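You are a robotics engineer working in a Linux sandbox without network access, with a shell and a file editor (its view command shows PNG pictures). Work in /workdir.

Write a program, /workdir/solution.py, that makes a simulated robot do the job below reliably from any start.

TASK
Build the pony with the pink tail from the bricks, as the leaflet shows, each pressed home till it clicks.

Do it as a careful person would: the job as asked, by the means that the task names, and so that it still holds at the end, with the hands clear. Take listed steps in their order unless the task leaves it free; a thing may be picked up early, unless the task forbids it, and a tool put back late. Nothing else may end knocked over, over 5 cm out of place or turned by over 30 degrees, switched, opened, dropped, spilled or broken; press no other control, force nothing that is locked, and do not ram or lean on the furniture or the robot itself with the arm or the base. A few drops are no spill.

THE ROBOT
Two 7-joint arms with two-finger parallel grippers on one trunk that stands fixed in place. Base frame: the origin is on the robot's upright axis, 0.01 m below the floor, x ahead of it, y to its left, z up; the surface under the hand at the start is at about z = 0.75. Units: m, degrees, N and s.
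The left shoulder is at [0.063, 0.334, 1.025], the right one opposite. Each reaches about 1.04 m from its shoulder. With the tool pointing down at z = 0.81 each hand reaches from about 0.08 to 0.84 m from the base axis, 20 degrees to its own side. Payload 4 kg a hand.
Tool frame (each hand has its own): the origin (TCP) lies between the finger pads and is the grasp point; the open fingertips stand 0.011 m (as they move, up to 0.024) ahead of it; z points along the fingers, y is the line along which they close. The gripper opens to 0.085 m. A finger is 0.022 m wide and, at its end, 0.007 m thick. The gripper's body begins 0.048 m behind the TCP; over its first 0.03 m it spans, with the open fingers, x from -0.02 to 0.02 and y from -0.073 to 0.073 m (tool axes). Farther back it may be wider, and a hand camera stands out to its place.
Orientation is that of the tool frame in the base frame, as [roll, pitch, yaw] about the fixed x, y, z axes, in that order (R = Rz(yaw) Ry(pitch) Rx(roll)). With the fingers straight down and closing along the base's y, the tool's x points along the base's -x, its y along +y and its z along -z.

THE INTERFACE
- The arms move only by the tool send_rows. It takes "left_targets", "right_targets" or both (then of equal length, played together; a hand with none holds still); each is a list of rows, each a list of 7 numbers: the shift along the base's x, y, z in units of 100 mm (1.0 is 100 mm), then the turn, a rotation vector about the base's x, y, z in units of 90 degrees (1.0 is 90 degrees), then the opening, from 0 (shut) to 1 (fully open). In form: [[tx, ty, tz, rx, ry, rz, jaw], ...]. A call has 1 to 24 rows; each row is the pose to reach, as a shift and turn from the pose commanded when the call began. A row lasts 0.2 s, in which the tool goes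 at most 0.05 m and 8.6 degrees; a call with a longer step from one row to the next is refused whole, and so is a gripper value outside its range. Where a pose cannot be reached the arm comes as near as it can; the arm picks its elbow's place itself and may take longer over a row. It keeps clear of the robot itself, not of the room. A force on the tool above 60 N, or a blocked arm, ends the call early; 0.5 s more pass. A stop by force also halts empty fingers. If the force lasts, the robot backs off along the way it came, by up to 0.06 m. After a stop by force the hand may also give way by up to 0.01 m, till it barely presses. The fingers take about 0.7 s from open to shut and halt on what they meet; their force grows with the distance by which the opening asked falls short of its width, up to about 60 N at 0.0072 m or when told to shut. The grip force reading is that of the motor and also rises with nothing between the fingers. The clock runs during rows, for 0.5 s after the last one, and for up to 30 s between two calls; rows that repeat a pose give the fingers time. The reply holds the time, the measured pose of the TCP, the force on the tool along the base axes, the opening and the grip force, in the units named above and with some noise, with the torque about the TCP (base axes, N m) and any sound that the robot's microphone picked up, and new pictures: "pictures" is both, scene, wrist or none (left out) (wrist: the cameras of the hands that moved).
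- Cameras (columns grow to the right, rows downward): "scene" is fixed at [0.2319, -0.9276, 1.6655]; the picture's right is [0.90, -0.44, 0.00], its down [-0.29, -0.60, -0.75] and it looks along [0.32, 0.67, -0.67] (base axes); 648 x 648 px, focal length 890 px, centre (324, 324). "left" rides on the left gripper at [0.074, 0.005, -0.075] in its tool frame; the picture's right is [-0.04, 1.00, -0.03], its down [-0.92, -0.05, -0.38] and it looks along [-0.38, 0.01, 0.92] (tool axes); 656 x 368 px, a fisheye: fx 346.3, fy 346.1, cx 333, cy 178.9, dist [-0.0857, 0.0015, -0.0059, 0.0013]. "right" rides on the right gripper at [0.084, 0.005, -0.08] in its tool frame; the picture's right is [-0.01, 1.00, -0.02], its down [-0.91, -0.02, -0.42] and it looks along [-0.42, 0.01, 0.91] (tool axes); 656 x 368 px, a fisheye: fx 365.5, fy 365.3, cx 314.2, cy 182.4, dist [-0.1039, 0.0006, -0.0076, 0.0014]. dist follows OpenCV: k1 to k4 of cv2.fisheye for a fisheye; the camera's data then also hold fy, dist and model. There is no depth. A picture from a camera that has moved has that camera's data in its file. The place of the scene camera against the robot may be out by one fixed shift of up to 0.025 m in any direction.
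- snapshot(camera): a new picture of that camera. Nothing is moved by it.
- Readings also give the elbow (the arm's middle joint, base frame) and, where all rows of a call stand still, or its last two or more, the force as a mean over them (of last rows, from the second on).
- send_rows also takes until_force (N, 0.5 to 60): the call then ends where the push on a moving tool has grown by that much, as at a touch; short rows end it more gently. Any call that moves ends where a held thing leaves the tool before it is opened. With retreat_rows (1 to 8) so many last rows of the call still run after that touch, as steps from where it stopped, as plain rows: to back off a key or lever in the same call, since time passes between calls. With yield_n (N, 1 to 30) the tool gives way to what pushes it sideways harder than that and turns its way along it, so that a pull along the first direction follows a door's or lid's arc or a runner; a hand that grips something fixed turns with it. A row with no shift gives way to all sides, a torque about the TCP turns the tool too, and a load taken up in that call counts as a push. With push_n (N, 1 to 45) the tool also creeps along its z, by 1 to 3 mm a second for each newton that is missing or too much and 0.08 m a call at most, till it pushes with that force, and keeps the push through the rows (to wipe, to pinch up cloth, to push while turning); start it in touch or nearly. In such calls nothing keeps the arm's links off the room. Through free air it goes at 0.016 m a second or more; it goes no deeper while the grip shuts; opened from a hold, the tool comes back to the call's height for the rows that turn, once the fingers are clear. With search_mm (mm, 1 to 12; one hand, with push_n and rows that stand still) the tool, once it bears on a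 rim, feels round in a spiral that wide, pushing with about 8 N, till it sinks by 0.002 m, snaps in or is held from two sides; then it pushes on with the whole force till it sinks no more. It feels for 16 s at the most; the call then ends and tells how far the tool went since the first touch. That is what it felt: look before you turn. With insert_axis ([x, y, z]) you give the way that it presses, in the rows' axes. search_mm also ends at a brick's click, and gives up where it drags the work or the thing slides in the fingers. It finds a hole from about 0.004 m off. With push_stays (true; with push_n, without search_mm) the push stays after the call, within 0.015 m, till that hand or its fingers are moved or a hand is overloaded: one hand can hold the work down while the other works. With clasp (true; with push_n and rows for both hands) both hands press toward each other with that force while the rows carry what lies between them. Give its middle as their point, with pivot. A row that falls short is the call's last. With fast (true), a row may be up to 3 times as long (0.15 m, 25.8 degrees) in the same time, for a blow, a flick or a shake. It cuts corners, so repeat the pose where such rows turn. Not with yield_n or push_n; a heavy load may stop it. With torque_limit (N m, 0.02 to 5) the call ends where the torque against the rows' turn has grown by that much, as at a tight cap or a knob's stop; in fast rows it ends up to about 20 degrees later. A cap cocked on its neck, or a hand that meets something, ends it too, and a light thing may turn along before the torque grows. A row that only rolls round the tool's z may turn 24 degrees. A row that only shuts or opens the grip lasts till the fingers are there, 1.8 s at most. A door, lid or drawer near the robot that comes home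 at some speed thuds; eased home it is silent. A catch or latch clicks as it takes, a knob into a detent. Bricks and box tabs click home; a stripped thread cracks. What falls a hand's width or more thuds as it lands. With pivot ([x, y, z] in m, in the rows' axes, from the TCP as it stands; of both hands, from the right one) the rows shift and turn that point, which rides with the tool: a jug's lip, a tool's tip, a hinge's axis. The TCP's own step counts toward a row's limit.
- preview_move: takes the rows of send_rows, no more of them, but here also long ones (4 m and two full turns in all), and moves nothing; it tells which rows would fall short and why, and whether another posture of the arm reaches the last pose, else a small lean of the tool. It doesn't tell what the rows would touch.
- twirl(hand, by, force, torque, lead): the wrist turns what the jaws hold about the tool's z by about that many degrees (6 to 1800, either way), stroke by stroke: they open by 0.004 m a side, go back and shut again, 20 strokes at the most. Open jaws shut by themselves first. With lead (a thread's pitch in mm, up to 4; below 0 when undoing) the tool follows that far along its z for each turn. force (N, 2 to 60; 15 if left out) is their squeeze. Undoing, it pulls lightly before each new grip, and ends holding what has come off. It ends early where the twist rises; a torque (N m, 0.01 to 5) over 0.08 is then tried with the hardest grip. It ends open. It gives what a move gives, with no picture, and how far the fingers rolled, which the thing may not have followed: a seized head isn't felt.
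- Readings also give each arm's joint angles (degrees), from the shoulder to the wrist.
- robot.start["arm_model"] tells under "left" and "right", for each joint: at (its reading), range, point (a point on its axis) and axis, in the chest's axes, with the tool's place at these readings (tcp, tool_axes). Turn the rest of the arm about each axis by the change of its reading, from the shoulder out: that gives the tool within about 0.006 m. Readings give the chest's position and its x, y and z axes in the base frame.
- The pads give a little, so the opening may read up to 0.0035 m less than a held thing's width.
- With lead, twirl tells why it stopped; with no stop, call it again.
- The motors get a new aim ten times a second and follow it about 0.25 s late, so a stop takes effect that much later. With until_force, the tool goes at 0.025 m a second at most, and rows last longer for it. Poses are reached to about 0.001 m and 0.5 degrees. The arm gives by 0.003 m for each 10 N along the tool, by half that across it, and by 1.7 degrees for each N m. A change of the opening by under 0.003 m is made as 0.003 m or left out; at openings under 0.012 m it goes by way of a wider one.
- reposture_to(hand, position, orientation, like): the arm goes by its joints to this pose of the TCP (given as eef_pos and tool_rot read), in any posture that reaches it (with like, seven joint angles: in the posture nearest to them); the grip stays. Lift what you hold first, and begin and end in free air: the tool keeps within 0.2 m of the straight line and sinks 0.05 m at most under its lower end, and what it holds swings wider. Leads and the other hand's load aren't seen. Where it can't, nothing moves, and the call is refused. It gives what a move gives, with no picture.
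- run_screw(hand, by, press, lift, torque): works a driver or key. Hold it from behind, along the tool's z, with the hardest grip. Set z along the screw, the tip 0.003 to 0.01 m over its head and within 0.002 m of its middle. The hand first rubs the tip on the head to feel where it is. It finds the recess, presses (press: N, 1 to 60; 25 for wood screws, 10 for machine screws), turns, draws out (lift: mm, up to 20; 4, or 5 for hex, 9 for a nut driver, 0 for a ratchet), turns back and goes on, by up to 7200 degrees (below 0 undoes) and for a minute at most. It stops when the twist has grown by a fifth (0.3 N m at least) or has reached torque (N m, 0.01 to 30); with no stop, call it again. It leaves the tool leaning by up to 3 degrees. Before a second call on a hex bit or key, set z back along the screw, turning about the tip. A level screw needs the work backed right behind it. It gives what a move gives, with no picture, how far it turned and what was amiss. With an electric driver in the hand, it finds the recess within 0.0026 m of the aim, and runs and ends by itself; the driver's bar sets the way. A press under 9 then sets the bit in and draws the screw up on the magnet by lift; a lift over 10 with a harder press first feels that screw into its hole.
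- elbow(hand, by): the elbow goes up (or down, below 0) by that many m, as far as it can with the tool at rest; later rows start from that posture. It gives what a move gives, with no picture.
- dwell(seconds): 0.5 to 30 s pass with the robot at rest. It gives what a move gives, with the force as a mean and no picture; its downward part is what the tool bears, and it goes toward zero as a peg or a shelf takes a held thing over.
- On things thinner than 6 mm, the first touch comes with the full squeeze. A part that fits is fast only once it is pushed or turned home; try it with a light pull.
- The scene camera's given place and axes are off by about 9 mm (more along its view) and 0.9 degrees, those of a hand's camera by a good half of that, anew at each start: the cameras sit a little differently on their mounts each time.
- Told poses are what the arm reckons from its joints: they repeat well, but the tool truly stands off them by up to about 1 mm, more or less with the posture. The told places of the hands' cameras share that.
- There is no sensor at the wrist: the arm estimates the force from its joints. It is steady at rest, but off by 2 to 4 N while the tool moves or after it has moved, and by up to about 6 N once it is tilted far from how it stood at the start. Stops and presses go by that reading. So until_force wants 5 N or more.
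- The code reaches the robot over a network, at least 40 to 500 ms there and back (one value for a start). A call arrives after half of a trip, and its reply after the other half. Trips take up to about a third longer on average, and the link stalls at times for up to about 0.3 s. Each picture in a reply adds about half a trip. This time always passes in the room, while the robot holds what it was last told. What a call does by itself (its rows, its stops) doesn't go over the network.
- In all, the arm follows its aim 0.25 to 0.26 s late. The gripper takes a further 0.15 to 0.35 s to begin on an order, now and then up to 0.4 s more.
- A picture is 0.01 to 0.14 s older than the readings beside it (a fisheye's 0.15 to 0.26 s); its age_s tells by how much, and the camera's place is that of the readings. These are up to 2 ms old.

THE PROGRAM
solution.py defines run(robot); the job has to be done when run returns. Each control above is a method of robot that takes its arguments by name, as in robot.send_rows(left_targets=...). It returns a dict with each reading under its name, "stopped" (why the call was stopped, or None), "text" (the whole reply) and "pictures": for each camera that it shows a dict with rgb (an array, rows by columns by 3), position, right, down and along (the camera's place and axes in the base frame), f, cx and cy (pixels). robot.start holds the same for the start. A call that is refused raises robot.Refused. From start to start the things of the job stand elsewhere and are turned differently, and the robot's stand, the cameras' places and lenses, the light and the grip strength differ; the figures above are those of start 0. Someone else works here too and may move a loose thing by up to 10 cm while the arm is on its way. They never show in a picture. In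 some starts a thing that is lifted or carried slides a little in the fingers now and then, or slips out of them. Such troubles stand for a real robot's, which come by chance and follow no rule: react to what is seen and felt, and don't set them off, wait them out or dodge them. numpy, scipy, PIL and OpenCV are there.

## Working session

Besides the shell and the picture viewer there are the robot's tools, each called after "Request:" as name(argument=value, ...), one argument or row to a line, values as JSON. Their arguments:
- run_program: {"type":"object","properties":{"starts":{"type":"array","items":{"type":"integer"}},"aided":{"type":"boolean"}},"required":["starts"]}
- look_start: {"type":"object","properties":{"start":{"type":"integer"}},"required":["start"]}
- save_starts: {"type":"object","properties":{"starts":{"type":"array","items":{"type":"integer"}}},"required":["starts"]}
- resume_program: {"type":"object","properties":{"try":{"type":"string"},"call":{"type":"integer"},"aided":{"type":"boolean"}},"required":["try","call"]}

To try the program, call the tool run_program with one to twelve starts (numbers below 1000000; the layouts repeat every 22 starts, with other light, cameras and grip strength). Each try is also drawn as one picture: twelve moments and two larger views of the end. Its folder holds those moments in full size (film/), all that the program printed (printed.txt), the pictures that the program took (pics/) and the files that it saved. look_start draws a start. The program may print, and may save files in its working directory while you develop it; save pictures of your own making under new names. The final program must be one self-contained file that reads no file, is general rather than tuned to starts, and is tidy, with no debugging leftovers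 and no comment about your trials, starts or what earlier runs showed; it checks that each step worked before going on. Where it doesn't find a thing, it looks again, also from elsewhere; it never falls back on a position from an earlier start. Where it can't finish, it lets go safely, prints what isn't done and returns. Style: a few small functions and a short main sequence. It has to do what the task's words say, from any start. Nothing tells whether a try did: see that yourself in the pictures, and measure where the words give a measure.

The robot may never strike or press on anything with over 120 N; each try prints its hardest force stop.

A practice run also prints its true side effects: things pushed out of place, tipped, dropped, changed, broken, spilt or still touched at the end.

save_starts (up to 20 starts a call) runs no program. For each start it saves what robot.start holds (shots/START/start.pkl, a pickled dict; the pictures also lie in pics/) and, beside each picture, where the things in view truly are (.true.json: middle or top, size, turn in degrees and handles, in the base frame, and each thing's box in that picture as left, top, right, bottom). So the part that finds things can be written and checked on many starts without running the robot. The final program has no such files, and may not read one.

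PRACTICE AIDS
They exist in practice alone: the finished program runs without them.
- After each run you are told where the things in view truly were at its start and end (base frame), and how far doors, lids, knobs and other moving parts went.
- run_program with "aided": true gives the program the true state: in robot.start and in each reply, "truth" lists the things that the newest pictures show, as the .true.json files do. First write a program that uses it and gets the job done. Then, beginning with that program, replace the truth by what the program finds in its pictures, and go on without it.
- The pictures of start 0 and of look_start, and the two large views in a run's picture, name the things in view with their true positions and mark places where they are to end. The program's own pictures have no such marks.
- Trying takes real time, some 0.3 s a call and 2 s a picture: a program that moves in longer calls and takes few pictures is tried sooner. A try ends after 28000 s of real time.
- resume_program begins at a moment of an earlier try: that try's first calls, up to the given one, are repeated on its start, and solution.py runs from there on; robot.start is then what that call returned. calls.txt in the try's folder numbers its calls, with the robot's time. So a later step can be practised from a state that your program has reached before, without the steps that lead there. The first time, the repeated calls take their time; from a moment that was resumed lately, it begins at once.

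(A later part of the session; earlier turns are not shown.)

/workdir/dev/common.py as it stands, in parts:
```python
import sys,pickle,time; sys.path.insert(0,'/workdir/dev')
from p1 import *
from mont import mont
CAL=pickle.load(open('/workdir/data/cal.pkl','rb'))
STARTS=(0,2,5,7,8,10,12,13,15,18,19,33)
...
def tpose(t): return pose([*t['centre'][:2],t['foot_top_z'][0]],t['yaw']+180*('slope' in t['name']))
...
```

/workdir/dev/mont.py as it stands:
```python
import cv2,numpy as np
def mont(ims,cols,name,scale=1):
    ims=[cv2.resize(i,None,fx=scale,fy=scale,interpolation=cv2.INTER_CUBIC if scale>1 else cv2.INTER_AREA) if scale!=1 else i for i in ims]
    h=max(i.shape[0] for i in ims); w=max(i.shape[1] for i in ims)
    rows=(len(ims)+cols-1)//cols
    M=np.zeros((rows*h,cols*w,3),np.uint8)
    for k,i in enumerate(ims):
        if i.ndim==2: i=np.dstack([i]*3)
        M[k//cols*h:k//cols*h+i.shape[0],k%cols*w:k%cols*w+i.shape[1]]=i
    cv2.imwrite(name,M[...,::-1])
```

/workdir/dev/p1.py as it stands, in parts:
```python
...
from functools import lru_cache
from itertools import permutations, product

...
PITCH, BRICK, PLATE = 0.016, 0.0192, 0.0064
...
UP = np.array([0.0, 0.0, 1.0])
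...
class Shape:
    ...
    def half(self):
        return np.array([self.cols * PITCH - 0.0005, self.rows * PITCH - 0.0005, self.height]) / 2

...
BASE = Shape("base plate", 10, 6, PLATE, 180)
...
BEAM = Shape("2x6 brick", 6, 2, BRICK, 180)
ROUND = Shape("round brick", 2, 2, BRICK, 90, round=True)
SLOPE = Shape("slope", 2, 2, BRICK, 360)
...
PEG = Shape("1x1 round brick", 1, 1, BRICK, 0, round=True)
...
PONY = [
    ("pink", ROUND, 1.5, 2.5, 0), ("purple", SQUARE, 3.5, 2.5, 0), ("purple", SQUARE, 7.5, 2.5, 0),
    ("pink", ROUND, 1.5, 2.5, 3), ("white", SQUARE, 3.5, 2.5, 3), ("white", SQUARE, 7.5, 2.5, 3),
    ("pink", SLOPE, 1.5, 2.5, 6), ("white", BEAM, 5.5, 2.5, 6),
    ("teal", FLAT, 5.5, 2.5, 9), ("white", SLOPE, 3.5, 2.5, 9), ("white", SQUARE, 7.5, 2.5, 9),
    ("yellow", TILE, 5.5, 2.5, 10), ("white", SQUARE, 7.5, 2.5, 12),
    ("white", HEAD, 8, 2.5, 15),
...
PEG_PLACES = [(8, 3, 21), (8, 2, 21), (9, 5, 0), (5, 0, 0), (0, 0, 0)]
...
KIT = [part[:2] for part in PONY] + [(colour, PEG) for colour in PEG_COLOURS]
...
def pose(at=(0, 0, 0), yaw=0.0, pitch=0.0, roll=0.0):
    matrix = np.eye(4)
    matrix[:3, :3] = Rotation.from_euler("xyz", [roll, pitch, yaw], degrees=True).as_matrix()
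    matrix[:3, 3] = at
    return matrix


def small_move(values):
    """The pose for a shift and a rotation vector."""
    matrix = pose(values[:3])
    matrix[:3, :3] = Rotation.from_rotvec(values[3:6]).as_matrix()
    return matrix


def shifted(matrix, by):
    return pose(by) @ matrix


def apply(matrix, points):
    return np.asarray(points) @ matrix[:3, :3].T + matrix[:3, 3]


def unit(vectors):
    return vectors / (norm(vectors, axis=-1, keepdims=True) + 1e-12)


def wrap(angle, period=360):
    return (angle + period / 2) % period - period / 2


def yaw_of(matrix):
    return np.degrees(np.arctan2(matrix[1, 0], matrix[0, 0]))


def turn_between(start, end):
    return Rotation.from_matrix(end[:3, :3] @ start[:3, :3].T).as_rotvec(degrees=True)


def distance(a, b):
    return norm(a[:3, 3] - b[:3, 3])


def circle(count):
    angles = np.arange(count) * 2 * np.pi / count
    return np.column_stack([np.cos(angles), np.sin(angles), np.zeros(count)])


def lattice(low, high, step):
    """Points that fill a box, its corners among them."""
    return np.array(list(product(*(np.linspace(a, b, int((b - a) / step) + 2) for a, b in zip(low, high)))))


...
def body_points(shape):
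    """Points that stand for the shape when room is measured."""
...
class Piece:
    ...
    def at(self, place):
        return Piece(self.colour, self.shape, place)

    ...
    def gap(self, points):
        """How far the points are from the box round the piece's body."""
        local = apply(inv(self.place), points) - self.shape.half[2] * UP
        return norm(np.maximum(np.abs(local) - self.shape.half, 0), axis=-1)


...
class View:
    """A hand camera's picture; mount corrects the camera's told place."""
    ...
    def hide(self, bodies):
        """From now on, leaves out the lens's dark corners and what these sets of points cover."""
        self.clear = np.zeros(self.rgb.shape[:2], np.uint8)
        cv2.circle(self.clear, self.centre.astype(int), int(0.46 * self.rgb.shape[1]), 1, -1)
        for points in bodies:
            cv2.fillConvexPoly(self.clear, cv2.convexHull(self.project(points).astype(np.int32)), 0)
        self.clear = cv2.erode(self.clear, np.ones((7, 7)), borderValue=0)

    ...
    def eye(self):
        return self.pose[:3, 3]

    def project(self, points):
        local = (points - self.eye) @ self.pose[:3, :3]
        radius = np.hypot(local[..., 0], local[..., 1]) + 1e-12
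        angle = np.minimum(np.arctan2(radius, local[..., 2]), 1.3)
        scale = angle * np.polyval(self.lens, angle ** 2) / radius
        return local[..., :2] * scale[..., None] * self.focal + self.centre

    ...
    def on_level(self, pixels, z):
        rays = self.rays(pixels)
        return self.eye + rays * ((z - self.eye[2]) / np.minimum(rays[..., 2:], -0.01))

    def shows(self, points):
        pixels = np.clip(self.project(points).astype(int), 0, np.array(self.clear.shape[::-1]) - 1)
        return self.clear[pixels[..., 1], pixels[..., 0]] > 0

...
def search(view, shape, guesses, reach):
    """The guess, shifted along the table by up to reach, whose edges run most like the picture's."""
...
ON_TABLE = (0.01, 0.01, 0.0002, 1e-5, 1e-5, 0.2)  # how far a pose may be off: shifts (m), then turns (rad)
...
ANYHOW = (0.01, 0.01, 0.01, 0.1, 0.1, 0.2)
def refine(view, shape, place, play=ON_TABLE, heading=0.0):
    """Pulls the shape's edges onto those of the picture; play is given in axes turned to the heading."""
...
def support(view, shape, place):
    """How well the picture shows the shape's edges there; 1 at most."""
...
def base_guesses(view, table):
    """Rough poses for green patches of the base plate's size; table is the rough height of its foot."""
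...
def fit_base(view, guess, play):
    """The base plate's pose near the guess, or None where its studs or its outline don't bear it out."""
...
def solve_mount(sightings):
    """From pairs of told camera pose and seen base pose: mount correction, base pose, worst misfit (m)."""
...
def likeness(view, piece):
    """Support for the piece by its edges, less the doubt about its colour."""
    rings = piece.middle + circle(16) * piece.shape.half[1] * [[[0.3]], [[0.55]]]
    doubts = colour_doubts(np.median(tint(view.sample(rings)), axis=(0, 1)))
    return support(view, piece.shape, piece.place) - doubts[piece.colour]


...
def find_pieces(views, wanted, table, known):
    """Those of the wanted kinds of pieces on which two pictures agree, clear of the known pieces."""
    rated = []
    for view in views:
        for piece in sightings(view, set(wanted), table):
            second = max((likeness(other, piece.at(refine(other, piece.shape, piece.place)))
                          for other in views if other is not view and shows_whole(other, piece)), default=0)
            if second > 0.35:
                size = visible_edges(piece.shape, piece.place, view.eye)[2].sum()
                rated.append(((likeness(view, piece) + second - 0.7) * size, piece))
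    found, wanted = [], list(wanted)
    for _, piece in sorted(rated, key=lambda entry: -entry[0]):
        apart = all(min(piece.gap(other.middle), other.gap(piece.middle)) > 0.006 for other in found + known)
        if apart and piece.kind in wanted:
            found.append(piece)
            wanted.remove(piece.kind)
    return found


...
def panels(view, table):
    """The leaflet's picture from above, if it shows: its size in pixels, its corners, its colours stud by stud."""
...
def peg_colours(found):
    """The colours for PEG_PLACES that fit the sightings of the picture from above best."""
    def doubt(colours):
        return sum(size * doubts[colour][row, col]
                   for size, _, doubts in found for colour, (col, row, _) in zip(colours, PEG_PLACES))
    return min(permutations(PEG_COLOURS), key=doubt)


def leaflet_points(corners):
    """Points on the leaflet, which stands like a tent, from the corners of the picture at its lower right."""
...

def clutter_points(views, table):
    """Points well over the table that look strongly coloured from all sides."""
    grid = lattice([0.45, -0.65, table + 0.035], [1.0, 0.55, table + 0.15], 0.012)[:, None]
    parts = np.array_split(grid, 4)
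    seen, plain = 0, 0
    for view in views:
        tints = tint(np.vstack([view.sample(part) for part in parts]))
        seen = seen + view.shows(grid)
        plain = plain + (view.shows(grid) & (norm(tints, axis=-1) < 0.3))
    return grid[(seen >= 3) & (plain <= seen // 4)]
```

View /workdir/v/a.png

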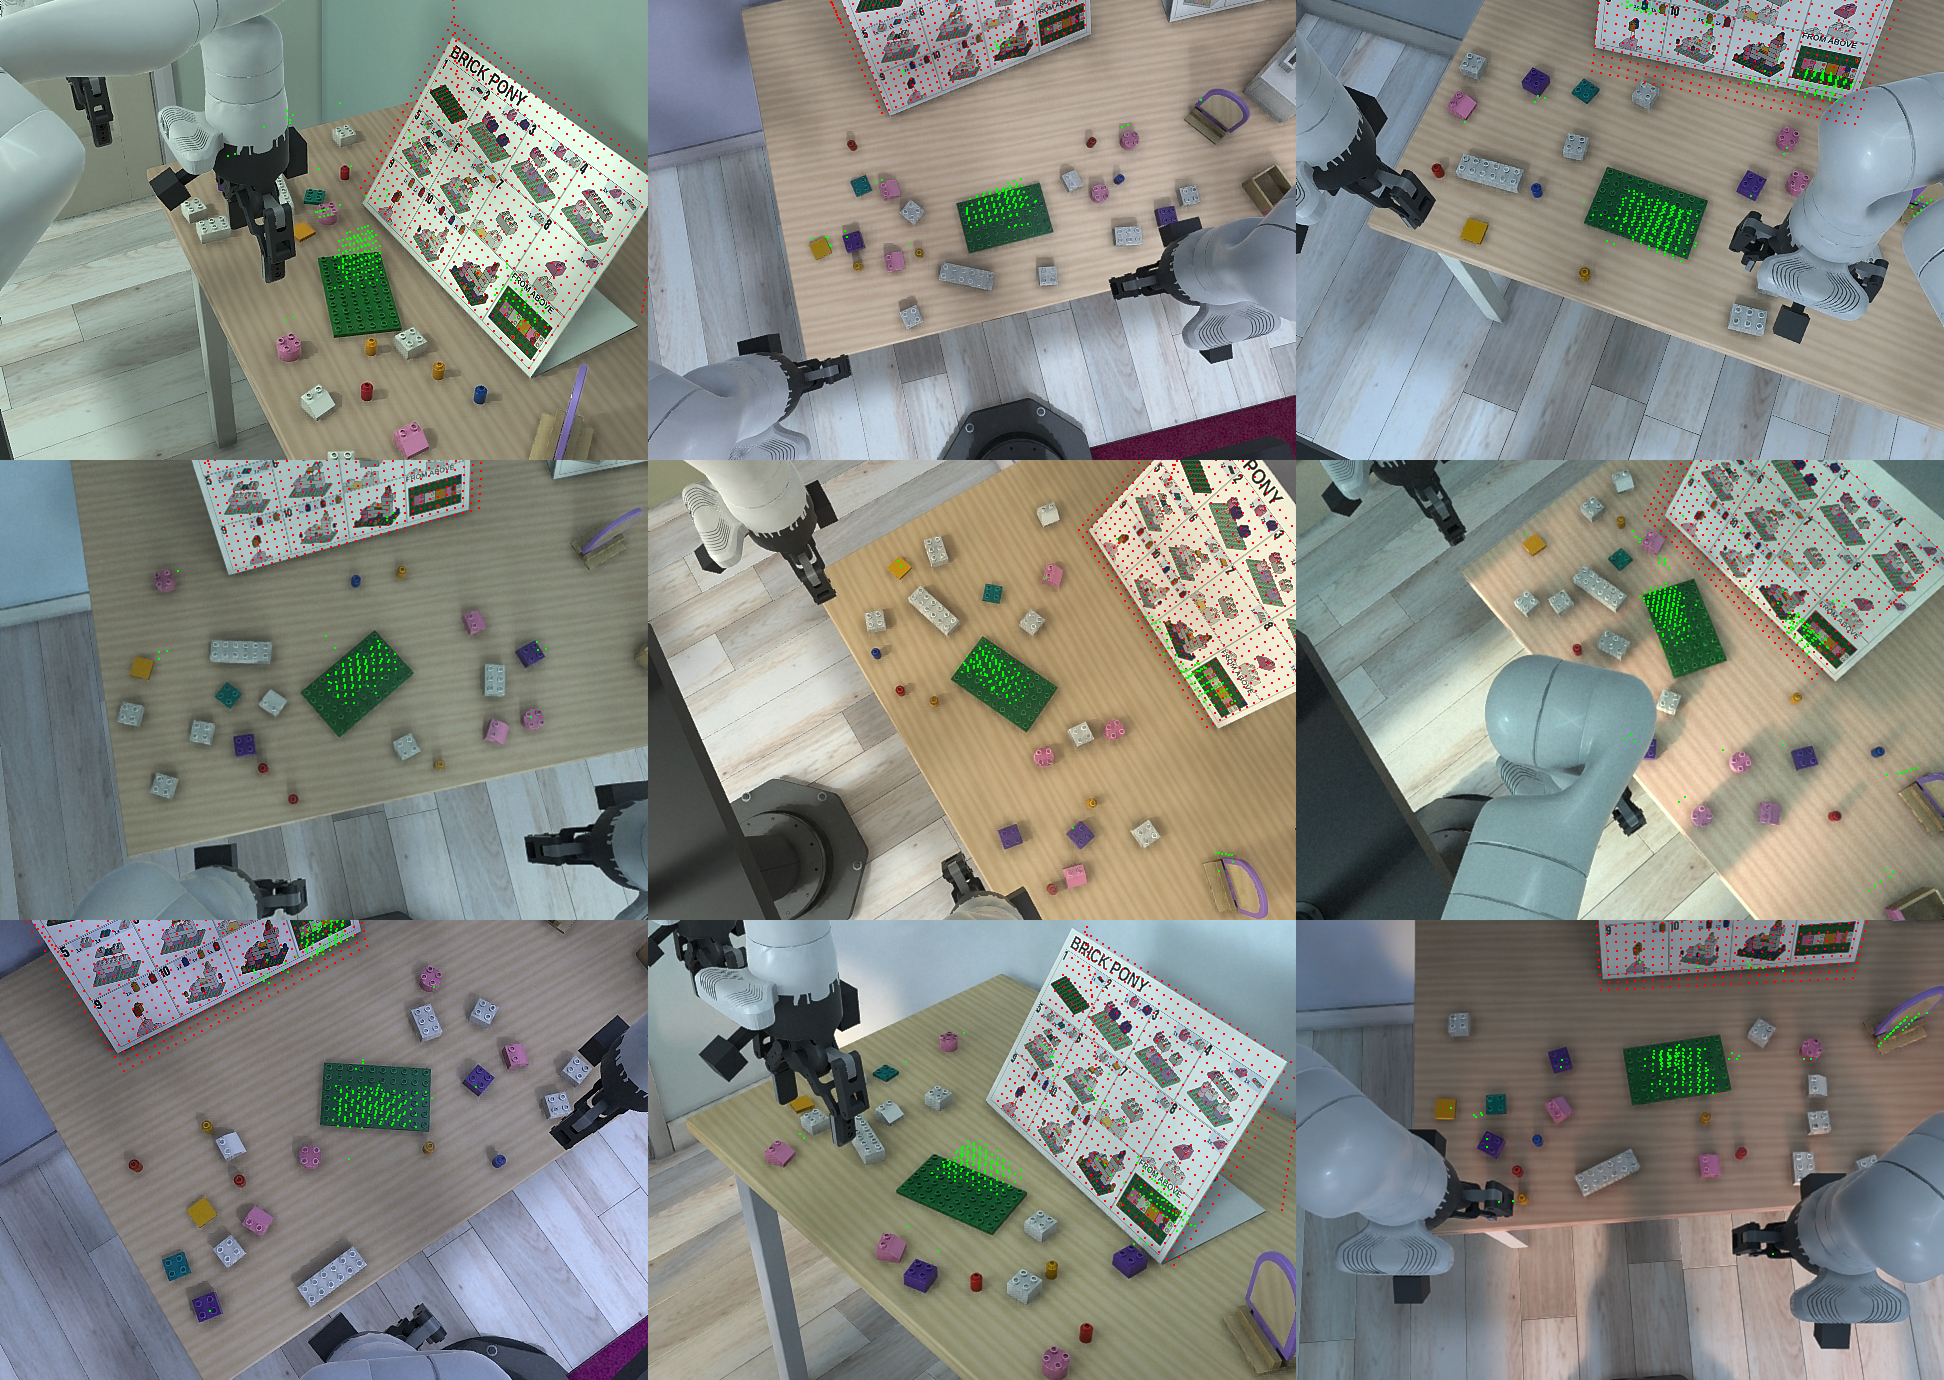

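```bash
cd /workdir && python - <<'E'
s=open('dev/p1.py').read()
open('dev/p1.py','w').write(s[:s.index('\n\ndef clutter_points')])
E
cat > dev/p2.py <<'E'


# ---------------------------------------------------------------- the hands

FULL_OPENING = 0.085
REACH = 0.725  # from shoulder to wrist, with the elbow still a little bent
HAND_LENGTH, PAD = 0.309, 0.011  # wrist to TCP, and half a finger's width
EASY_POSTURE = [-15, 10, 0, 110, 0, 38, 0]


class Trouble(Exception):
    """A step didn't work out."""


def tool(at, heading, tilt):
    """The hand pointing down, then tilted to point toward the heading, with its camera on top."""
    return pose(at, heading, -tilt, 180)


def drawn_back(hand, by=0.075):
    return hand @ pose(-by * UP)


def fingertip(opening):
    return np.sqrt(0.0571 ** 2 - (opening / 2 - 0.0049) ** 2) - 0.0328


@lru_cache(maxsize=None)
def hand_boxes(opening):
    """Lower and upper corners of boxes round the hand's +y half, the finger's parts first."""
    inner, tip = opening / 2 + 0.002, fingertip(opening)
    return np.array([
        [(-PAD, inner, tip - 0.018), (PAD, inner + 0.009, tip)],
        [(-0.013, inner, tip - 0.036), (0.013, inner + 0.02, tip - 0.018)],
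        [(-0.021, inner, -0.048), (0.021, inner + 0.034, tip - 0.036)],
        [(-0.021, 0, -0.078), (0.021, 0.068, -0.03)],
        [(-0.04, 0, -0.11), (0.04, 0.068, -0.075)],
        [(-0.065, 0, -0.125), (0.04, 0.027, -0.083)],
        [(0.04, 0, -0.125), (0.106, 0.02, -0.075)],
        [(0.04, 0, -0.178), (0.087, 0.048, -0.135)],
        [(-0.046, 0, -0.36), (0.046, 0.046, -0.11)]])


def room(hand, opening, points):
    """The least distance between the hand and the points."""
    local = apply(inv(hand), points)
    local[:, 1] = np.abs(local[:, 1])
    local = local[np.all((local > [-0.1, -1, -0.4]) & (local < [0.14, 0.11, 0.06]), axis=1), None]
    low, high = np.moveaxis(hand_boxes(opening), 1, 0)
    return norm(np.maximum(np.maximum(low - local, local - high), 0), axis=2).min(initial=0.035)


class Arm:
    def __init__(self, robot, name):
        self.robot, self.name = robot, name
        self.side = 1 if name == "left" else -1
        self.shoulder = np.array([0.063, 0.334 * self.side, 1.025])
        self.home = tool([0.5, 0.45 * self.side, 1.0], 0, 22)
        self.mount = np.eye(4)
        self.opening = FULL_OPENING
        self.held = None  # the piece in the fingers, with its pose in the tool frame
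        self.clicked = False
        self.read(robot.start)

    def read(self, reply):
        self.pose = pose(reply[f"{self.name}_eef_pos"], *reply[f"{self.name}_tool_rot"][::-1])
        self.width = reply[f"{self.name}_grip_width"]
        self.clicked |= "click" in (reply.get("heard") or "")
        return reply

    def heading(self, hand):
        """Where the hand is turned to, within the range that the wrist can wind through."""
        return wrap(np.degrees(np.arctan2(hand[0, 1], -hand[1, 1])) + 45 * self.side) - 45 * self.side

    def to_wrist(self, hand):
        return apply(hand, -HAND_LENGTH * UP) - self.shoulder

    def strain(self, hand):
        """A cost for bringing the hand there; infinite out of the arm's reach."""
        wrist = self.to_wrist(hand)
        twist = self.side * (self.heading(hand) - np.degrees(np.arctan2(wrist[1], wrist[0])))
        bent_back = hand[:2, 2] @ unit(wrist[:2]) < 1.6 * norm(wrist) - 1.45
        if not 0.3 < norm(wrist) < REACH or not -150 < twist < 115 or bent_back or self.side * hand[1, 3] < -0.3:
            return np.inf
        return (max(0, norm(wrist) - 0.64) / 0.04) ** 2 + (twist / 100) ** 4

    def within_reach(self, hand):
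        wrist = self.to_wrist(hand)
        return shifted(hand, unit(wrist * [1, 1, 0]) * min(0, REACH - 0.015 - norm(wrist)))

    def steps(self, start, end, step):
        shift, spin = (end - start)[:3, 3], self.heading(end) - self.heading(start)
        lean = turn_between(start, pose(yaw=-spin) @ end)
        count = int(max(norm(shift) / step, np.hypot(norm(lean), spin) / 7.5)) + 1
        return [pose(start[:3, 3] + shift * part, spin * part) @ small_move([0, 0, 0, *np.radians(lean) * part])
                @ shifted(start, -start[:3, 3]) for part in np.arange(1, count + 1) / count]

    def path(self, goals, step):
        return [hand for start, end in zip([self.pose, *goals], goals) for hand in self.steps(start, end, step)]

    def send(self, hands, **options):
        rows = [[*(hand - self.pose)[:3, 3] * 10, *turn_between(self.pose, hand) / 90, self.opening / FULL_OPENING]
                for hand in hands]
        return self.read(self.robot.send_rows(**{f"{self.name}_targets": np.array(rows).tolist()}, **options))

    def move(self, *goals, step=0.035, **options):
        """Goes straight from goal to goal, and checks that the hand and what it holds have arrived."""
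        path = self.path(goals, step)
        for first in range(0, len(path), 22):
            if self.send(path[first:first + 22], **options)["stopped"]:
                break
        if self.held and self.width < 0.004:
            raise Trouble(f"the {self.held} slipped out of the fingers")
        if distance(self.pose, goals[-1]) > 0.005 or norm(turn_between(self.pose, goals[-1])) > 3:
            raise Trouble(f"the {self.name} hand didn't get to its goal")

    def set_opening(self, opening):
        self.opening = opening
        self.send([self.pose] * 3)

    def go_home(self):
        """Swings the arm, in free air, into its easy posture."""
        angles = Rotation.from_matrix(self.home[:3, :3]).as_euler("xyz", degrees=True)
        self.read(self.robot.reposture_to(hand=self.name, position=self.home[:3, 3].tolist(),
                                          orientation=angles.tolist(), like=EASY_POSTURE))

    def look(self):
        return View(self.send([self.pose] * 2, pictures="wrist")["pictures"][self.name], self.mount)

    def aimed_at(self, point, heading, tilt, away):
        """The hand's pose from which its camera has the point straight ahead, that far away."""
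        return tool(point, heading, tilt) @ pose([0.38 * away - 0.08, 0, 0.078 - 0.925 * away])

    def bodies(self):
        """Sets of points for the fingers' parts and for what they hold."""
        parts = [lattice(*box, 1) * [1, sign, 1] for box in hand_boxes(self.width)[:3] for sign in (1, -1)]
        return [apply(self.pose, points) for points in parts + ([self.held.points] if self.held else [])]


# ---------------------------------------------------------------- choosing grips

@dataclass
class Hold:
    """An arm's grip on a piece that stands at some place."""
    cost: float
    arm: Arm
    place: np.ndarray
    grip: np.ndarray  # the tool's pose in the piece's frame
    width: float

    @property
    def hand(self):
        return self.place @ self.grip


def upright_grip(shape, turn, lean):
    """The grip and its width, with the pads low on the piece but clear of studs below, and bearing on its middle."""
    width = 2 * shape.half[1 if turn % 180 == 0 else 0]
    clear = 0.0065 if shape.height == BRICK else 0.0008
    pad = apply(tool([0, 0, 0], 0, lean), lattice([-PAD, 0, -0.03], [PAD, 0, 0], 0.001))
    rise = clear - pad[:, 2].min()
    ahead = -pad[pad[:, 2] + rise < shape.height, 0].mean()
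    return pose(yaw=turn) @ tool([ahead, 0, rise], 0, lean) @ pose(-fingertip(width) * UP), width


@lru_cache(maxsize=None)
def grips(shape):
    turns = range(0, 360, 15 if shape is PEG else 180 if shape in (SLOPE, BEAM) else 90)
    return [((turn % (shape.period or 1), lean), *upright_grip(shape, turn, lean))
            for turn in turns for lean in (-10, 0, 10, 18, 26, 34, 42, 50, 58)]


def holds(arms, piece, obstacles, on_studs=False):
    """The cheapest hold on the piece for each arm and each kind of grip."""
    best = {}
    obstacles = obstacles[norm(obstacles - piece.middle, axis=1) < 0.35]
    for arm, (kind, grip, width) in product(arms, grips(piece.shape)):
        hand = piece.place @ grip
        way = [shifted(hand, back * UP) if on_studs else drawn_back(hand, 1.7 * back) for back in (0, 0.022, 0.045)]
        cost = max(map(arm.strain, way)) + ((kind[1] - 20) / 22) ** 2
        if cost < np.inf:
            least = min(room(spot, width + (0.006 if on_studs else 0.014), obstacles) for spot in way)
            cost += 0.01 / (least + 0.0001)
            if least > 0.001 and ((arm, kind) not in best or cost < best[arm, kind].cost):
                best[arm, kind] = Hold(cost, arm, piece.place, grip, width)
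    return best


def cheapest_move(starts, ends):
    """Cost, first hold and last hold of the best move that keeps one grip throughout."""
    moves = [(starts[key].cost + ends[key].cost, starts[key], ends[key]) for key in starts if key in ends]
    return min(moves, key=lambda move: move[0], default=(np.inf, None, None))
E
cat > dev/p3.py <<'E'


# ---------------------------------------------------------------- what is where

class Bench:
    """The arms, and what they have seen of the table."""

    def __init__(self, robot):
        self.arms = [Arm(robot, "left"), Arm(robot, "right")]
        self.base = pose([0.68, 0, 0.745], -90)  # a first guess, till it is seen
        self.built = []  # poses in the base plate's frame
        self.loose = []
        self.vacated = []
        self.scenery = np.empty((0, 3))

    @property
    def table(self):
        return self.base[2, 3]

    def model(self):
        return [Piece("green", BASE, self.base)] + [piece.at(self.base @ piece.place) for piece in self.built]

    def obstacles(self, without=None):
        return np.vstack([self.scenery] + [piece.points for piece in self.model() + self.loose if piece is not without])

    def missing(self):
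        kinds = list(KIT)
        for piece in self.built + self.loose + [arm.held for arm in self.arms if arm.held]:
            kinds.remove(piece.kind)
        return kinds


def travel(bench, arm, goal):
    """Sends the other arm home, then takes this hand to the goal by a short way that leaves room."""
    for other in bench.arms:
        if other is not arm and distance(other.pose, other.home) > 0.02 and goal is not arm.home:
            travel(bench, other, other.home)
            other.go_home()
    obstacles = bench.obstacles()

    def cost(way):
        path = arm.path(way, 0.02)
        gaps = np.array([room(hand, max(arm.opening, arm.width), obstacles) for hand in path])
        if arm.held:
            gaps = np.minimum(gaps, [arm.held.at(hand @ arm.held.place).gap(obstacles).min() for hand in path])
        return len(path) + np.sum((np.maximum(0.03 - gaps, 0) / 0.008) ** 4)

    def raised(hand, level, farthest):
        return arm.within_reach(shifted(hand, [min(0, farthest - hand[0, 3]), 0, max(0, level - hand[2, 3])]))

    arm.move(*min(([raised(arm.pose, bench.table + height, farthest), raised(goal, bench.table + height, farthest), goal]
                   for height in (0.11, 0.17, 0.23, 0.28) for farthest in (1.0, 0.7)), key=cost))


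def view_from(bench, arm, goal):
    travel(bench, arm, arm.within_reach(goal))
    return arm.look()


def see_base(bench, arm, view, guess, play=ON_TABLE):
    """Updates the base plate's pose if the view shows it near the guess."""
    view.hide(arm.bodies() + [apply(guess, piece.points) for piece in bench.built])
    place = fit_base(view, guess, play)
    view.hide([])
    if place is not None:
        bench.base = pose([*place[:2, 3], bench.table if play is ON_TABLE else place[2, 3]], yaw_of(place))
    return place


def spot_base(bench, arm, view, play):
    """Like see_base, wherever the view has the base plate."""
    for guess in base_guesses(view, bench.table):
        yaw = yaw_of(bench.base) + wrap(yaw_of(guess) - yaw_of(bench.base), 180)
        middle = view.on_level(view.project(guess[:3, 3]), bench.table) if play is ON_TABLE else guess[:3, 3]
        place = see_base(bench, arm, view, pose(middle, yaw), play)
        if place is not None:
            return place
    return None


def find_base(bench, arm, play=ON_TABLE):
    for ahead, aside in [(-0.06, 0), (0, 0.1), (0, -0.1), (-0.14, 0.08), (-0.14, -0.08), (0.03, 0)]:
        view = view_from(bench, arm, tool(bench.base[:3, 3] + [ahead, aside, 0.24], 0, 24))
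        if spot_base(bench, arm, view, play) is not None:
            return
    raise Trouble("the base plate wasn't found")


def calibrate(bench, arm):
    """Finds how the hand's camera truly sits, by looking at the base plate from several sides."""
    sightings = []
    find_base(bench, arm, ANYHOW)
    for heading, tilt, away in 3 * [(-90, 40, 0.19), (-45, 55, 0.21), (-35, 15, 0.17), (0, 30, 0.24), (20, 50, 0.2)]:
        view = view_from(bench, arm, arm.aimed_at(bench.base[:3, 3], heading * arm.side, tilt, away))
        place = spot_base(bench, arm, view, ANYHOW)
        if place is None:
            find_base(bench, arm, ANYHOW)
            continue
        sightings.append((view.told, place))
        if len(sightings) >= 5:
            mount, base, misfit = solve_mount(sightings[-5:])
            if misfit < 0.002:
                arm.mount, bench.base = mount, base
                return base[2, 3]
    raise Trouble(f"the {arm.name} camera's pictures of the base plate don't agree")


def survey(bench, around=None):
    """Looks for the missing pieces all over the table, or just round a point; returns the views."""
    spots = [(x, y) for y in (0.3, 0.1, -0.1, -0.3) for x in (0.52, 0.64, 0.76)[::1 if y in (0.3, -0.1) else -1]]
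    if around is not None:
        spots = [(np.clip(around[0] - 0.04, 0.52, 0.76) + x, around[1] + y)
                 for x, y in [(-0.05, 0.06), (0.02, 0.06), (0.02, -0.06), (-0.05, -0.06)]]
    views = []
    for x, y in spots:
        arm = bench.arms[int((y if around is None else around[1]) < 0)]
        views.append(view_from(bench, arm, tool([x, y, bench.table + 0.21], 0, 24 if x < 0.75 else 32)))
    kept = [piece for piece in bench.loose if around is not None and norm(piece.middle - around) > 0.08]
    bench.loose = kept
    bench.loose = kept + find_pieces(views, bench.missing(), bench.table, kept + bench.model())
    return views


def read_leaflet(bench):
    """Notes where the leaflet stands, and returns the colours that it gives for PEG_PLACES."""
    arm, found = bench.arms[1], []
    for ahead, aside in [(-0.02, -0.12), (-0.08, -0.22), (-0.02, 0), (-0.12, -0.05), (0.02, -0.25)]:
        view = view_from(bench, arm, tool(bench.base[:3, 3] + [ahead, aside, 0.21], 0, 55))
        found += panels(view, bench.table)
        if found:
            break
    else:
        raise Trouble("the leaflet's picture from above wasn't found")
    bench.scenery = leaflet_points(found[0][1])
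    for heading in (-8, 8):
        found += panels(view_from(bench, arm, arm.aimed_at(found[0][1].mean(axis=0), heading, 58, 0.24)), bench.table)
    bench.scenery = leaflet_points(max(found, key=lambda panel: panel[0])[1])
    return peg_colours(found)


def get_ready(bench):
    """Finds the base plate, the leaflet and the pieces; returns the steps as pieces on the base plate."""
    for arm in bench.arms:
        arm.go_home()
    bench.base[2, 3] = np.mean([calibrate(bench, arm) for arm in bench.arms])
    parts = PONY + [(colour, PEG, *place) for colour, place in zip(read_leaflet(bench), PEG_PLACES)]
    survey(bench)
    edge = min(piece.middle[1] for piece in bench.loose + bench.model()) - 0.085
    other_things = lattice([0.5, edge - 0.1, bench.table + 0.04], [1.0, edge, bench.table + 0.12], 0.03)
    bench.scenery = np.vstack([bench.scenery, other_things])
    return [Piece(colour, shape, pose([(col - 4.5) * PITCH, (row - 2.5) * PITCH, (level + 1) * PLATE]))
            for colour, shape, col, row, level in parts]


# ---------------------------------------------------------------- handling a piece

def free_spots(bench, without=None):
    """Roomy places on the table among those where the pieces lay."""
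    points = bench.obstacles(without)[:, :2]
    spots = bench.vacated + ([without.middle] if without else [])
    spots = spots + [(a + b) / 2 for a, b in combinations(spots + [piece.middle for piece in bench.loose], 2)]
    chosen = []
    for spot in sorted(spots, key=lambda spot: abs(spot[0] - 0.6) + 0.3 * abs(spot[1])):
        if norm(points - spot[:2], axis=1).min() > 0.055 and all(norm((spot - other)[:2]) > 0.1 for other in chosen):
            chosen.append(np.array([*spot[:2], bench.table]))
    return chosen[:4]


def plan(bench, step):
    """Which piece to take, its hold, the hold to carry it to, and whether that is the step's seat already."""
    seats = holds(bench.arms, step.at(bench.base @ step.place), bench.obstacles(), on_studs=True)
    starts = {piece: holds(bench.arms, piece, bench.obstacles(piece)) for piece in bench.loose if piece.kind == step.kind}
    options = [(*cheapest_move(starts[piece], seats), piece, True) for piece in starts]
    if min(option[0] for option in options) > 12:
        for piece in starts:
            for spot, yaw in product(free_spots(bench, piece), range(0, piece.shape.period or 1, 30)):
                stops = holds(bench.arms, piece.at(pose(spot, yaw)), bench.obstacles(piece))
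                cost, first, last = cheapest_move(starts[piece], stops)
                options.append((cost + cheapest_move(stops, seats)[0] + 3, first, last, piece, False))
    cost, first, last, piece, final = min(options, key=lambda option: option[0])
    if cost == np.inf:
        raise Trouble(f"no grip brings the {step} to its seat")
    return piece, first, last, final


def pick_up(bench, piece, hold):
    arm = hold.arm
    arm.opening = hold.width + 0.014
    travel(bench, arm, drawn_back(hold.hand))
    view = arm.look()
    guesses = [pose(piece.middle, turn) @ shifted(piece.place, -piece.middle) for turn in (0, -7, 7)]
    piece.place = refine(view, piece.shape, search(view, piece.shape, guesses, 0.008))
    bench.loose.remove(piece)
    if likeness(view, piece) < 0.5:
        raise Trouble(f"the {piece} is no longer where it was")
    arm.move(drawn_back(piece.place @ hold.grip, 0.04))
    arm.move(piece.place @ hold.grip, step=0.005, until_force=12)
    arm.set_opening(0)
    if abs(arm.width - hold.width) > 0.003:
        arm.set_opening(hold.width + 0.014)
        raise Trouble(f"the fingers missed the {piece}")
    arm.held = piece.at(inv(hold.grip))
    bench.vacated.append(piece.middle)
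    arm.move(shifted(arm.pose, 0.015 * UP), shifted(drawn_back(arm.pose, 0.05), 0.015 * UP), step=0.015)


def see_held(arm, view):
    """Updates the held piece's pose in the fingers."""
    shape, fits = arm.held.shape, []
    for pitch in (0, -10, 10, -20, 20):
        guess = arm.pose @ pose(arm.held.middle, pitch=pitch) @ shifted(arm.held.place, -arm.held.middle)
        play = (0.01, 0.003, 0.001, 0.003, 0.01, 0.1 if shape is ROUND else 0.01)
        piece = arm.held.at(refine(view, shape, search(view, shape, [guess], 0.008), play, arm.heading(arm.pose)))
        fits.append((likeness(view, piece) - 0.05 * (pitch != 0), piece))
    score, piece = max(fits, key=lambda fit: fit[0])
    if score < 0.3:
        raise Trouble(f"the {piece} sits badly in the fingers")
    arm.held = piece.at(inv(arm.pose) @ piece.place)


def let_go(arm, spare):
    arm.held = None
    arm.set_opening(arm.width + spare)


def put_down(bench, hold):
    arm = hold.arm
    travel(bench, arm, drawn_back(hold.hand))
    see_held(arm, arm.look())
    hand = hold.place @ inv(arm.held.place)
    arm.move(shifted(hand, 0.006 * UP), step=0.01, until_force=12)
    arm.send(arm.path([shifted(hand, -0.004 * UP)], 0.001), until_force=5)
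    bench.loose.append(arm.held.at(hold.place))
    let_go(arm, 0.014)
    arm.move(drawn_back(arm.pose), step=0.015)


def leeway(bench, step):
    """A shift away from a neighbour that the piece has to pass, and the height to which it may keep it."""
    beside = [piece for piece in bench.built if piece.gap(step.middle) < step.shape.half[0] + 0.002
              and piece.place[2, 3] + piece.shape.height > step.place[2, 3] + 0.001]
    beside.sort(key=lambda piece: piece.middle[0])
    if not beside:
        return np.zeros(3), 0.007
    away = bench.base[:3, :3] @ unit((step.middle - beside[-1].middle) * [1, 1, 0])
    return 0.0018 * away, 0.007 if len(beside) == 1 else 0.017


def seated_hand(bench, arm, step):
    """Looks at the held piece and the base plate; returns the hand's pose with the piece home."""
    view = arm.look()
    see_held(arm, view)
    if see_base(bench, arm, view, bench.base) is None:
        return None
    seat, now = bench.base @ step.place, arm.pose @ arm.held.place
    turn = yaw_of(now) - yaw_of(seat)
    return seat @ pose(yaw=turn - wrap(turn, step.shape.period or 1e-6)) @ inv(arm.held.place)


def press(arm):
    """Presses down, harder and harder, till a click is heard."""
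    inward = -0.1 * unit((arm.pose[:3, 3] - arm.shoulder) * [1, 1, 0])
    for force in (14, 24, 34, 42):
        if arm.clicked or arm.send([arm.pose] * 7, push_n=force, insert_axis=(inward - UP).tolist())["stopped"]:
            break
    return arm.clicked


def press_home(bench, step, hold):
    arm = hold.arm
    aside, low = leeway(bench, step)
    travel(bench, arm, shifted(hold.hand, aside + 0.045 * UP))
    arm.clicked = False
    for nudge in [0 * UP, *circle(4) * 0.001]:
        for height in (low + 0.002, low):
            hand = seated_hand(bench, arm, step)
            if hand is None:
                raise Trouble("the base plate is no longer where it was")
            arm.move(shifted(hand, aside + (arm.pose - hand)[2, 3] * UP), shifted(hand, aside + height * UP),
                     step=0.005, until_force=10)
        way = [shifted(hand, nudge + height * UP) for height in (low, 0)]
        arm.send(arm.path(way, 0.0015), until_force=7)
        if press(arm):
            bench.built.append(step)
            let_go(arm, 0.007)
            arm.move(shifted(arm.pose, 0.045 * UP), step=0.01)
            return
        arm.move(shifted(arm.pose, 0.025 * UP), step=0.005)
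    raise Trouble(f"the {step} didn't click home")


def recover(bench):
    raise SystemExit


def add(bench, step):
    for _ in range(10):
        try:
            piece, first, last, final = plan(bench, step)
            pick_up(bench, piece, first)
            if final:
                return press_home(bench, step, last)
            put_down(bench, last)
        except Trouble as trouble:
            print(f"Trying again: {trouble}.")
            raise


def run(robot):
    bench = Bench(robot)
    try:
        for step in get_ready(bench):
            add(bench, step)
    except Trouble as trouble:
        print(f"The pony isn't finished: {trouble}.")
    for arm in bench.arms:
        travel(bench, arm, arm.home)
E
sed -i 's/from itertools import permutations, product/from itertools import combinations, permutations, product/; s/("yellow", TILE, 5.5, 2.5, 10), ("white", SQUARE, 7.5, 2.5, 12),/("white", SQUARE, 7.5, 2.5, 12), ("yellow", TILE, 5.5, 2.5, 10),/' dev/p1.py
cat > dev/dbg.py <<'E'


# ---------------------------------------------------------------- DEV ONLY
import pickle, traceback, time
LOG = open('log.txt', 'w'); PICS = []; LAST = {}
def log(*a): print(*a, file=LOG, flush=True)
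def mm(v, n=1): return np.round(np.array(v) * 1000, n).tolist()
def eul(m): return np.round(Rotation.from_matrix(m[:3, :3]).as_euler('xyz', degrees=True), 1).tolist()
class Spy:
    def __init__(s, r): s.r = r; s.start = r.start; s.Refused = r.Refused; s.n = 0
    def __getattr__(s, name):
        def call(**kw):
            r = getattr(s.r, name)(**kw); s.n += 1; LAST['n'] = s.n
            h = kw.get('hand') or ('left' if 'left_targets' in kw else 'right')
            if h + '_eef_pos' not in r: return r
            o = {k: v for k, v in kw.items() if k in ('until_force', 'push_n', 'pictures')}
            log(f"   #{s.n} t{r['clock']} {name[:4]} {h[0]} {o} p{mm(r[h+'_eef_pos'])} F{r[h+'_contact_force']} w{r[h+'_grip_width']} j{[round(j) for j in r[h+'_joint angles']]} ez{r[h+'_elbow'][2]:.2f}", 'HEARD ' + r['heard'] if r.get('heard') else '', 'STOP ' + r['stopped'][:110] if r['stopped'] else '')
            for p in (r.get('pictures') or {}).values():
                PICS.append(dict({k: v for k, v in p.items() if k != 'rgb'}, n=s.n, hand=h, tcp=pose(r[h+'_eef_pos'], *r[h+'_tool_rot'][::-1]), width=r[h+'_grip_width'], truth=r.get('truth')))
            return r
        return call
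def spy(name, before=None, after=None):
    f = globals()[name]
    def g(*a, **k):
        c = before(*a, **k) if before else None
        r = f(*a, **k)
        if after: after(r, c, *a, **k)
        return r
    globals()[name] = g
def note(*a): PICS[-1].setdefault('fits', []).append(a)
def hs(h): return f"{h.arm.name} az{h.arm.heading(h.hand):.0f} tilt{-eul(h.hand)[1]:.0f} reach{norm(h.arm.to_wrist(h.hand)):.3f} cost{h.cost:.1f} at{mm(h.place[:3,3],0)}"
spy('plan', after=lambda r, c, b, s: log('PLAN', len(b.built), s, '|', hs(r[1]), '->', hs(r[2]), 'final' if r[3] else 'REGRASP'))
spy('solve_mount', after=lambda r, c, s: log('MOUNT', mm(r[0][:3, 3]), mm(r[1][:3, 3]), round(yaw_of(r[1]), 1), mm(r[2])))
spy('peg_colours', after=lambda r, c, f: log('PEGS', ''.join(c[0] for c in r), len(f)))
spy('survey', lambda *a, **k: time.time(), lambda r, c, b, *a, **k: log('SURVEY', a, k, round(time.time() - c), 's missing', [(c, s.name) for c, s in b.missing()]))
def _held(r, c, arm, view, *a):
    w = arm.held.at(arm.pose @ arm.held.place); note(w.shape.name, w.place, view.pose)
    log('  held', mm(arm.held.place[:3, 3]), 'change', mm((arm.held.place - c)[:3, 3]), np.round(turn_between(c, arm.held.place), 1), 'like %.2f' % likeness(view, w))
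spy('see_held', lambda arm, *a: arm.held.place, _held)
def _base(r, c, view, guess, play):
    note(BASE.name, guess if r is None else r, view.pose)
    log('  base', 'NONE sup %.2f' % support(view, BASE, refine(view, BASE, guess)) if r is None else f"{mm(r[:3, 3])} {yaw_of(r):.2f} change {mm((r - guess)[:3, 3])} sup {support(view, BASE, r):.2f}", 'seen %.2f' % view.shows(apply(guess, body_points(BASE))).mean())
spy('fit_base', after=_base)
_init = Trouble.__init__
Trouble.__init__ = lambda s, *a: (log('TROUBLE', *a), _init(s, *a))[1]
_run = run
def run(robot):
    t = time.time()
    try: _run(Spy(robot))
    except BaseException: log('CRASH', traceback.format_exc())
    log('END', round(time.time() - t), 's', len(PICS), 'pics')
    pickle.dump(PICS, open('meta.pkl', 'wb'))
E
cat > dev/mk.sh <<'E'
#!/bin/sh
# mk.sh [final]
cd /workdir; cat dev/p1.py dev/p2.py dev/p3.py > dev/sol.py
if [ "$1" = final ]; then cp dev/sol.py solution.py; else cat dev/sol.py dev/dbg.py > solution.py; fi
python -m py_compile solution.py && wc -l solution.py
E
chmod +x dev/mk.sh; dev/mk.sh; sed -i 's/from p1 import \*/from sol import */' dev/common.py
cat > dev/t_plan.py <<'E'
from common import *
import json,glob
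from multiprocessing import Pool
class R: start=pickle.load(open('shots/0/start.pkl','rb'))
PEGS=pickle.load(open('data/pegs.pkl','rb'))
def job(s):
    P,T=pickle.load(open(f'data/{s}.pkl','rb')); b=Bench(R); b.base=tpose(T[0]); t0=time.time()
    b.loose=[Piece(*kind(t),tpose(t)) for t in T[1:]]+[Piece(c,PEG,p) for c,p in PEGS[s]]
    F=[f for p in P if p['tag']=='leaf' and p['hand']=='right' for f in panels(View(p,CAL[s,'right'][0]),b.table)]
    edge=min(p.middle[1] for p in b.loose)-0.085
    b.scenery=np.vstack([leaflet_points(F[0][1]),lattice([0.5, edge - 0.1, b.table + 0.04], [1.0, edge, b.table + 0.12], 0.03)])
    o=[]
    for c,sh,col,row,lev in PONY+[(c,PEG,*p) for c,p in zip(peg_colours(F),PEG_PLACES)]:
        st=Piece(c,sh,pose([(col - 4.5) * PITCH, (row - 2.5) * PITCH, (lev + 1) * PLATE])); w=''
        for _ in range(4):
            try: p,f,l,fin=plan(b,st)
            except (Trouble,ValueError): w+='FAIL'; break
            b.loose.remove(p); b.vacated.append(p.middle)
            w+=f"{f.arm.name[0]}{np.degrees(np.arcsin(f.hand[2,0])):.0f}"+(f"/{wrap(f.arm.heading(l.hand)-yaw_of(b.base)):.0f}:{f.cost+l.cost:.0f}" if fin else '>')
            if fin: break
            b.loose.append(p.at(l.place))
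        b.built.append(st); o.append(w)
    return f'{s} {time.time()-t0:.0f}s '+' '.join(o)
if __name__=='__main__': print('\n'.join(Pool(2).map(job,STARTS)))
E
OMP_NUM_THREADS=1 python dev/t_plan.py
```

```text
1109 solution.py
0 3s l34/90:3 r34/-180:3 l34/90:3 r26/-180:3 r18/-180:2 r18/90:2 r18/-180:2 r26/-180:2 r26/-180:3 r18/-180:3 r18/-180:3 l34/90:2 r18/-180:3 r18/90:1 l18>r18/-180:2 r18/105:2 r18/90:2 r42/-150:7 r26/90:3 r18/75:2
2 2s r34/90:3 l34/0:4 r26/90:5 r18/-180:2 r18/-180:2 r18/90:1 l10/0:5 r18/-180:2 l34/0:5 r18/-180:3 r18/-180:2 r26/90:2 l34/0:4 r18/90:1 l26>r18/-180:2 r18/105:1 r18/90:2 r58/-180:11 r18/90:2 l34/45:2
5 3s r34/90:4 r26/-180:4 r34/90:4 r26/-180:3 r18/-180:2 l26/90:2 l10/0:6 r26/-180:2 l26/0:5 r10/-180:10 r18/-180:3 l26/90:2 r26/-180:4 r18/90:1 l18>r18/-180:2 r18/105:1 l26/90:2 r58/-180:11 r18/90:2 l18/45:1
7 2s l34/90:3 r26/-180:4 l34/90:4 l26/0:3 r18/-180:2 r18/90:2 l0/0:8 r34/-180:4 l26/0:5 r10/-180:7 r18/-180:2 l26/90:2 l26/0:4 r18/90:1 r26>r18/-180:3 l26/75:2 r18/90:2 r42/-150:10 l18/90:2 FAIL
8 2s r34/90:3 l34/0:3 r34/90:3 r18/-180:2 l18/0:2 r18/90:2 l18/0:2 l18/0:2 l26/0:2 r18/-180:2 l26/0:2 l34/90:2 l18/0:3 r18/90:1 FAIL r18/105:1 r18/90:2 r58/-180:11 r18/90:2 l18/45:1
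10 4s l34/0:3 l26/0:4 r26/90:4 l26/0:3 l18/0:1 r18/90:2 r18>l18/0:1 l18/0:6 l18/0:3 l10>l18/0:3 l26/0:2 l26/0:2 l18/0:2 r18/90:2 FAIL r26/90:2 r26/90:2 FAIL r34/90:4 l18/45:1
12 4s r34/90:3 l34/0:3 r26/90:4 r26/90:3 l26/0:2 r18/90:1 l34>l18/0:3 l18/0:1 l18/0:2 FAIL l26/0:2 r18/90:2 l18/0:2 l26/0:3 FAIL r26/105:2 r18/90:2 FAIL r18/90:3 l18/45:2
13 2s l34/90:3 r34/-180:3 r34/90:3 r34/-180:3 r34/-180:2 l18/90:2 r34/-180:3 l18/0:6 l34/90:4 l18/0:11 r26/-180:2 l18/90:2 l18/0:7 l18/90:2 l26>r26/-180:2 l26/105:2 l18/90:2 r58/-180:10 r26/90:3 r42/105:5
15 3s l34/90:3 r34/-180:4 l42/90:4 r18/-180:3 r18/-180:1 r18/-180:2 r0/-180:8 r18/-180:1 r34/-180:4 r50>r10/-180:3 r18/-180:2 l26/90:3 r34/-180:6 r18/90:2 l18>r18/-180:1 l34/105:2 r26/90:2 r42/-135:5 l26/90:2 l26/75:2
18 3s r26/90:4 l34/0:3 r34/90:3 l42/0:4 l34/0:2 r18/90:2 r18/-180:3 r18/-180:3 l34/0:4 l26>r18/-180:3 r18/-180:4 r26/90:2 l34/0:4 l42/90:8 r18/0:5 r18/105:1 r42/90:5 FAIL r18/90:2 l18/45:1
19 4s r34/90:3 l34/0:4 r34/90:4 r34/90:4 l34/0:4 r26/90:2 r18>l34/0:4 l34/0:4 l34/90:5 r18>l34/0:4 l42/0:6 r34/90:2 l42/0:6 r26/90:2 l18>l42/0:8 r26/105:2 r26/90:2 FAIL l26/90:3 l18/45:1
33 4s r34/90:4 l26/0:5 r34/90:4 l26/0:3 l18/0:2 r18/90:2 r18>l18/0:1 l18/0:1 l18/0:2 l18>l18/0:3 l26/0:2 r26/90:2 l18/0:2 l34/90:4 r26>l26/0:2 r26/90:2 r26/90:2 FAIL r18/90:2 l18/45:1
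```

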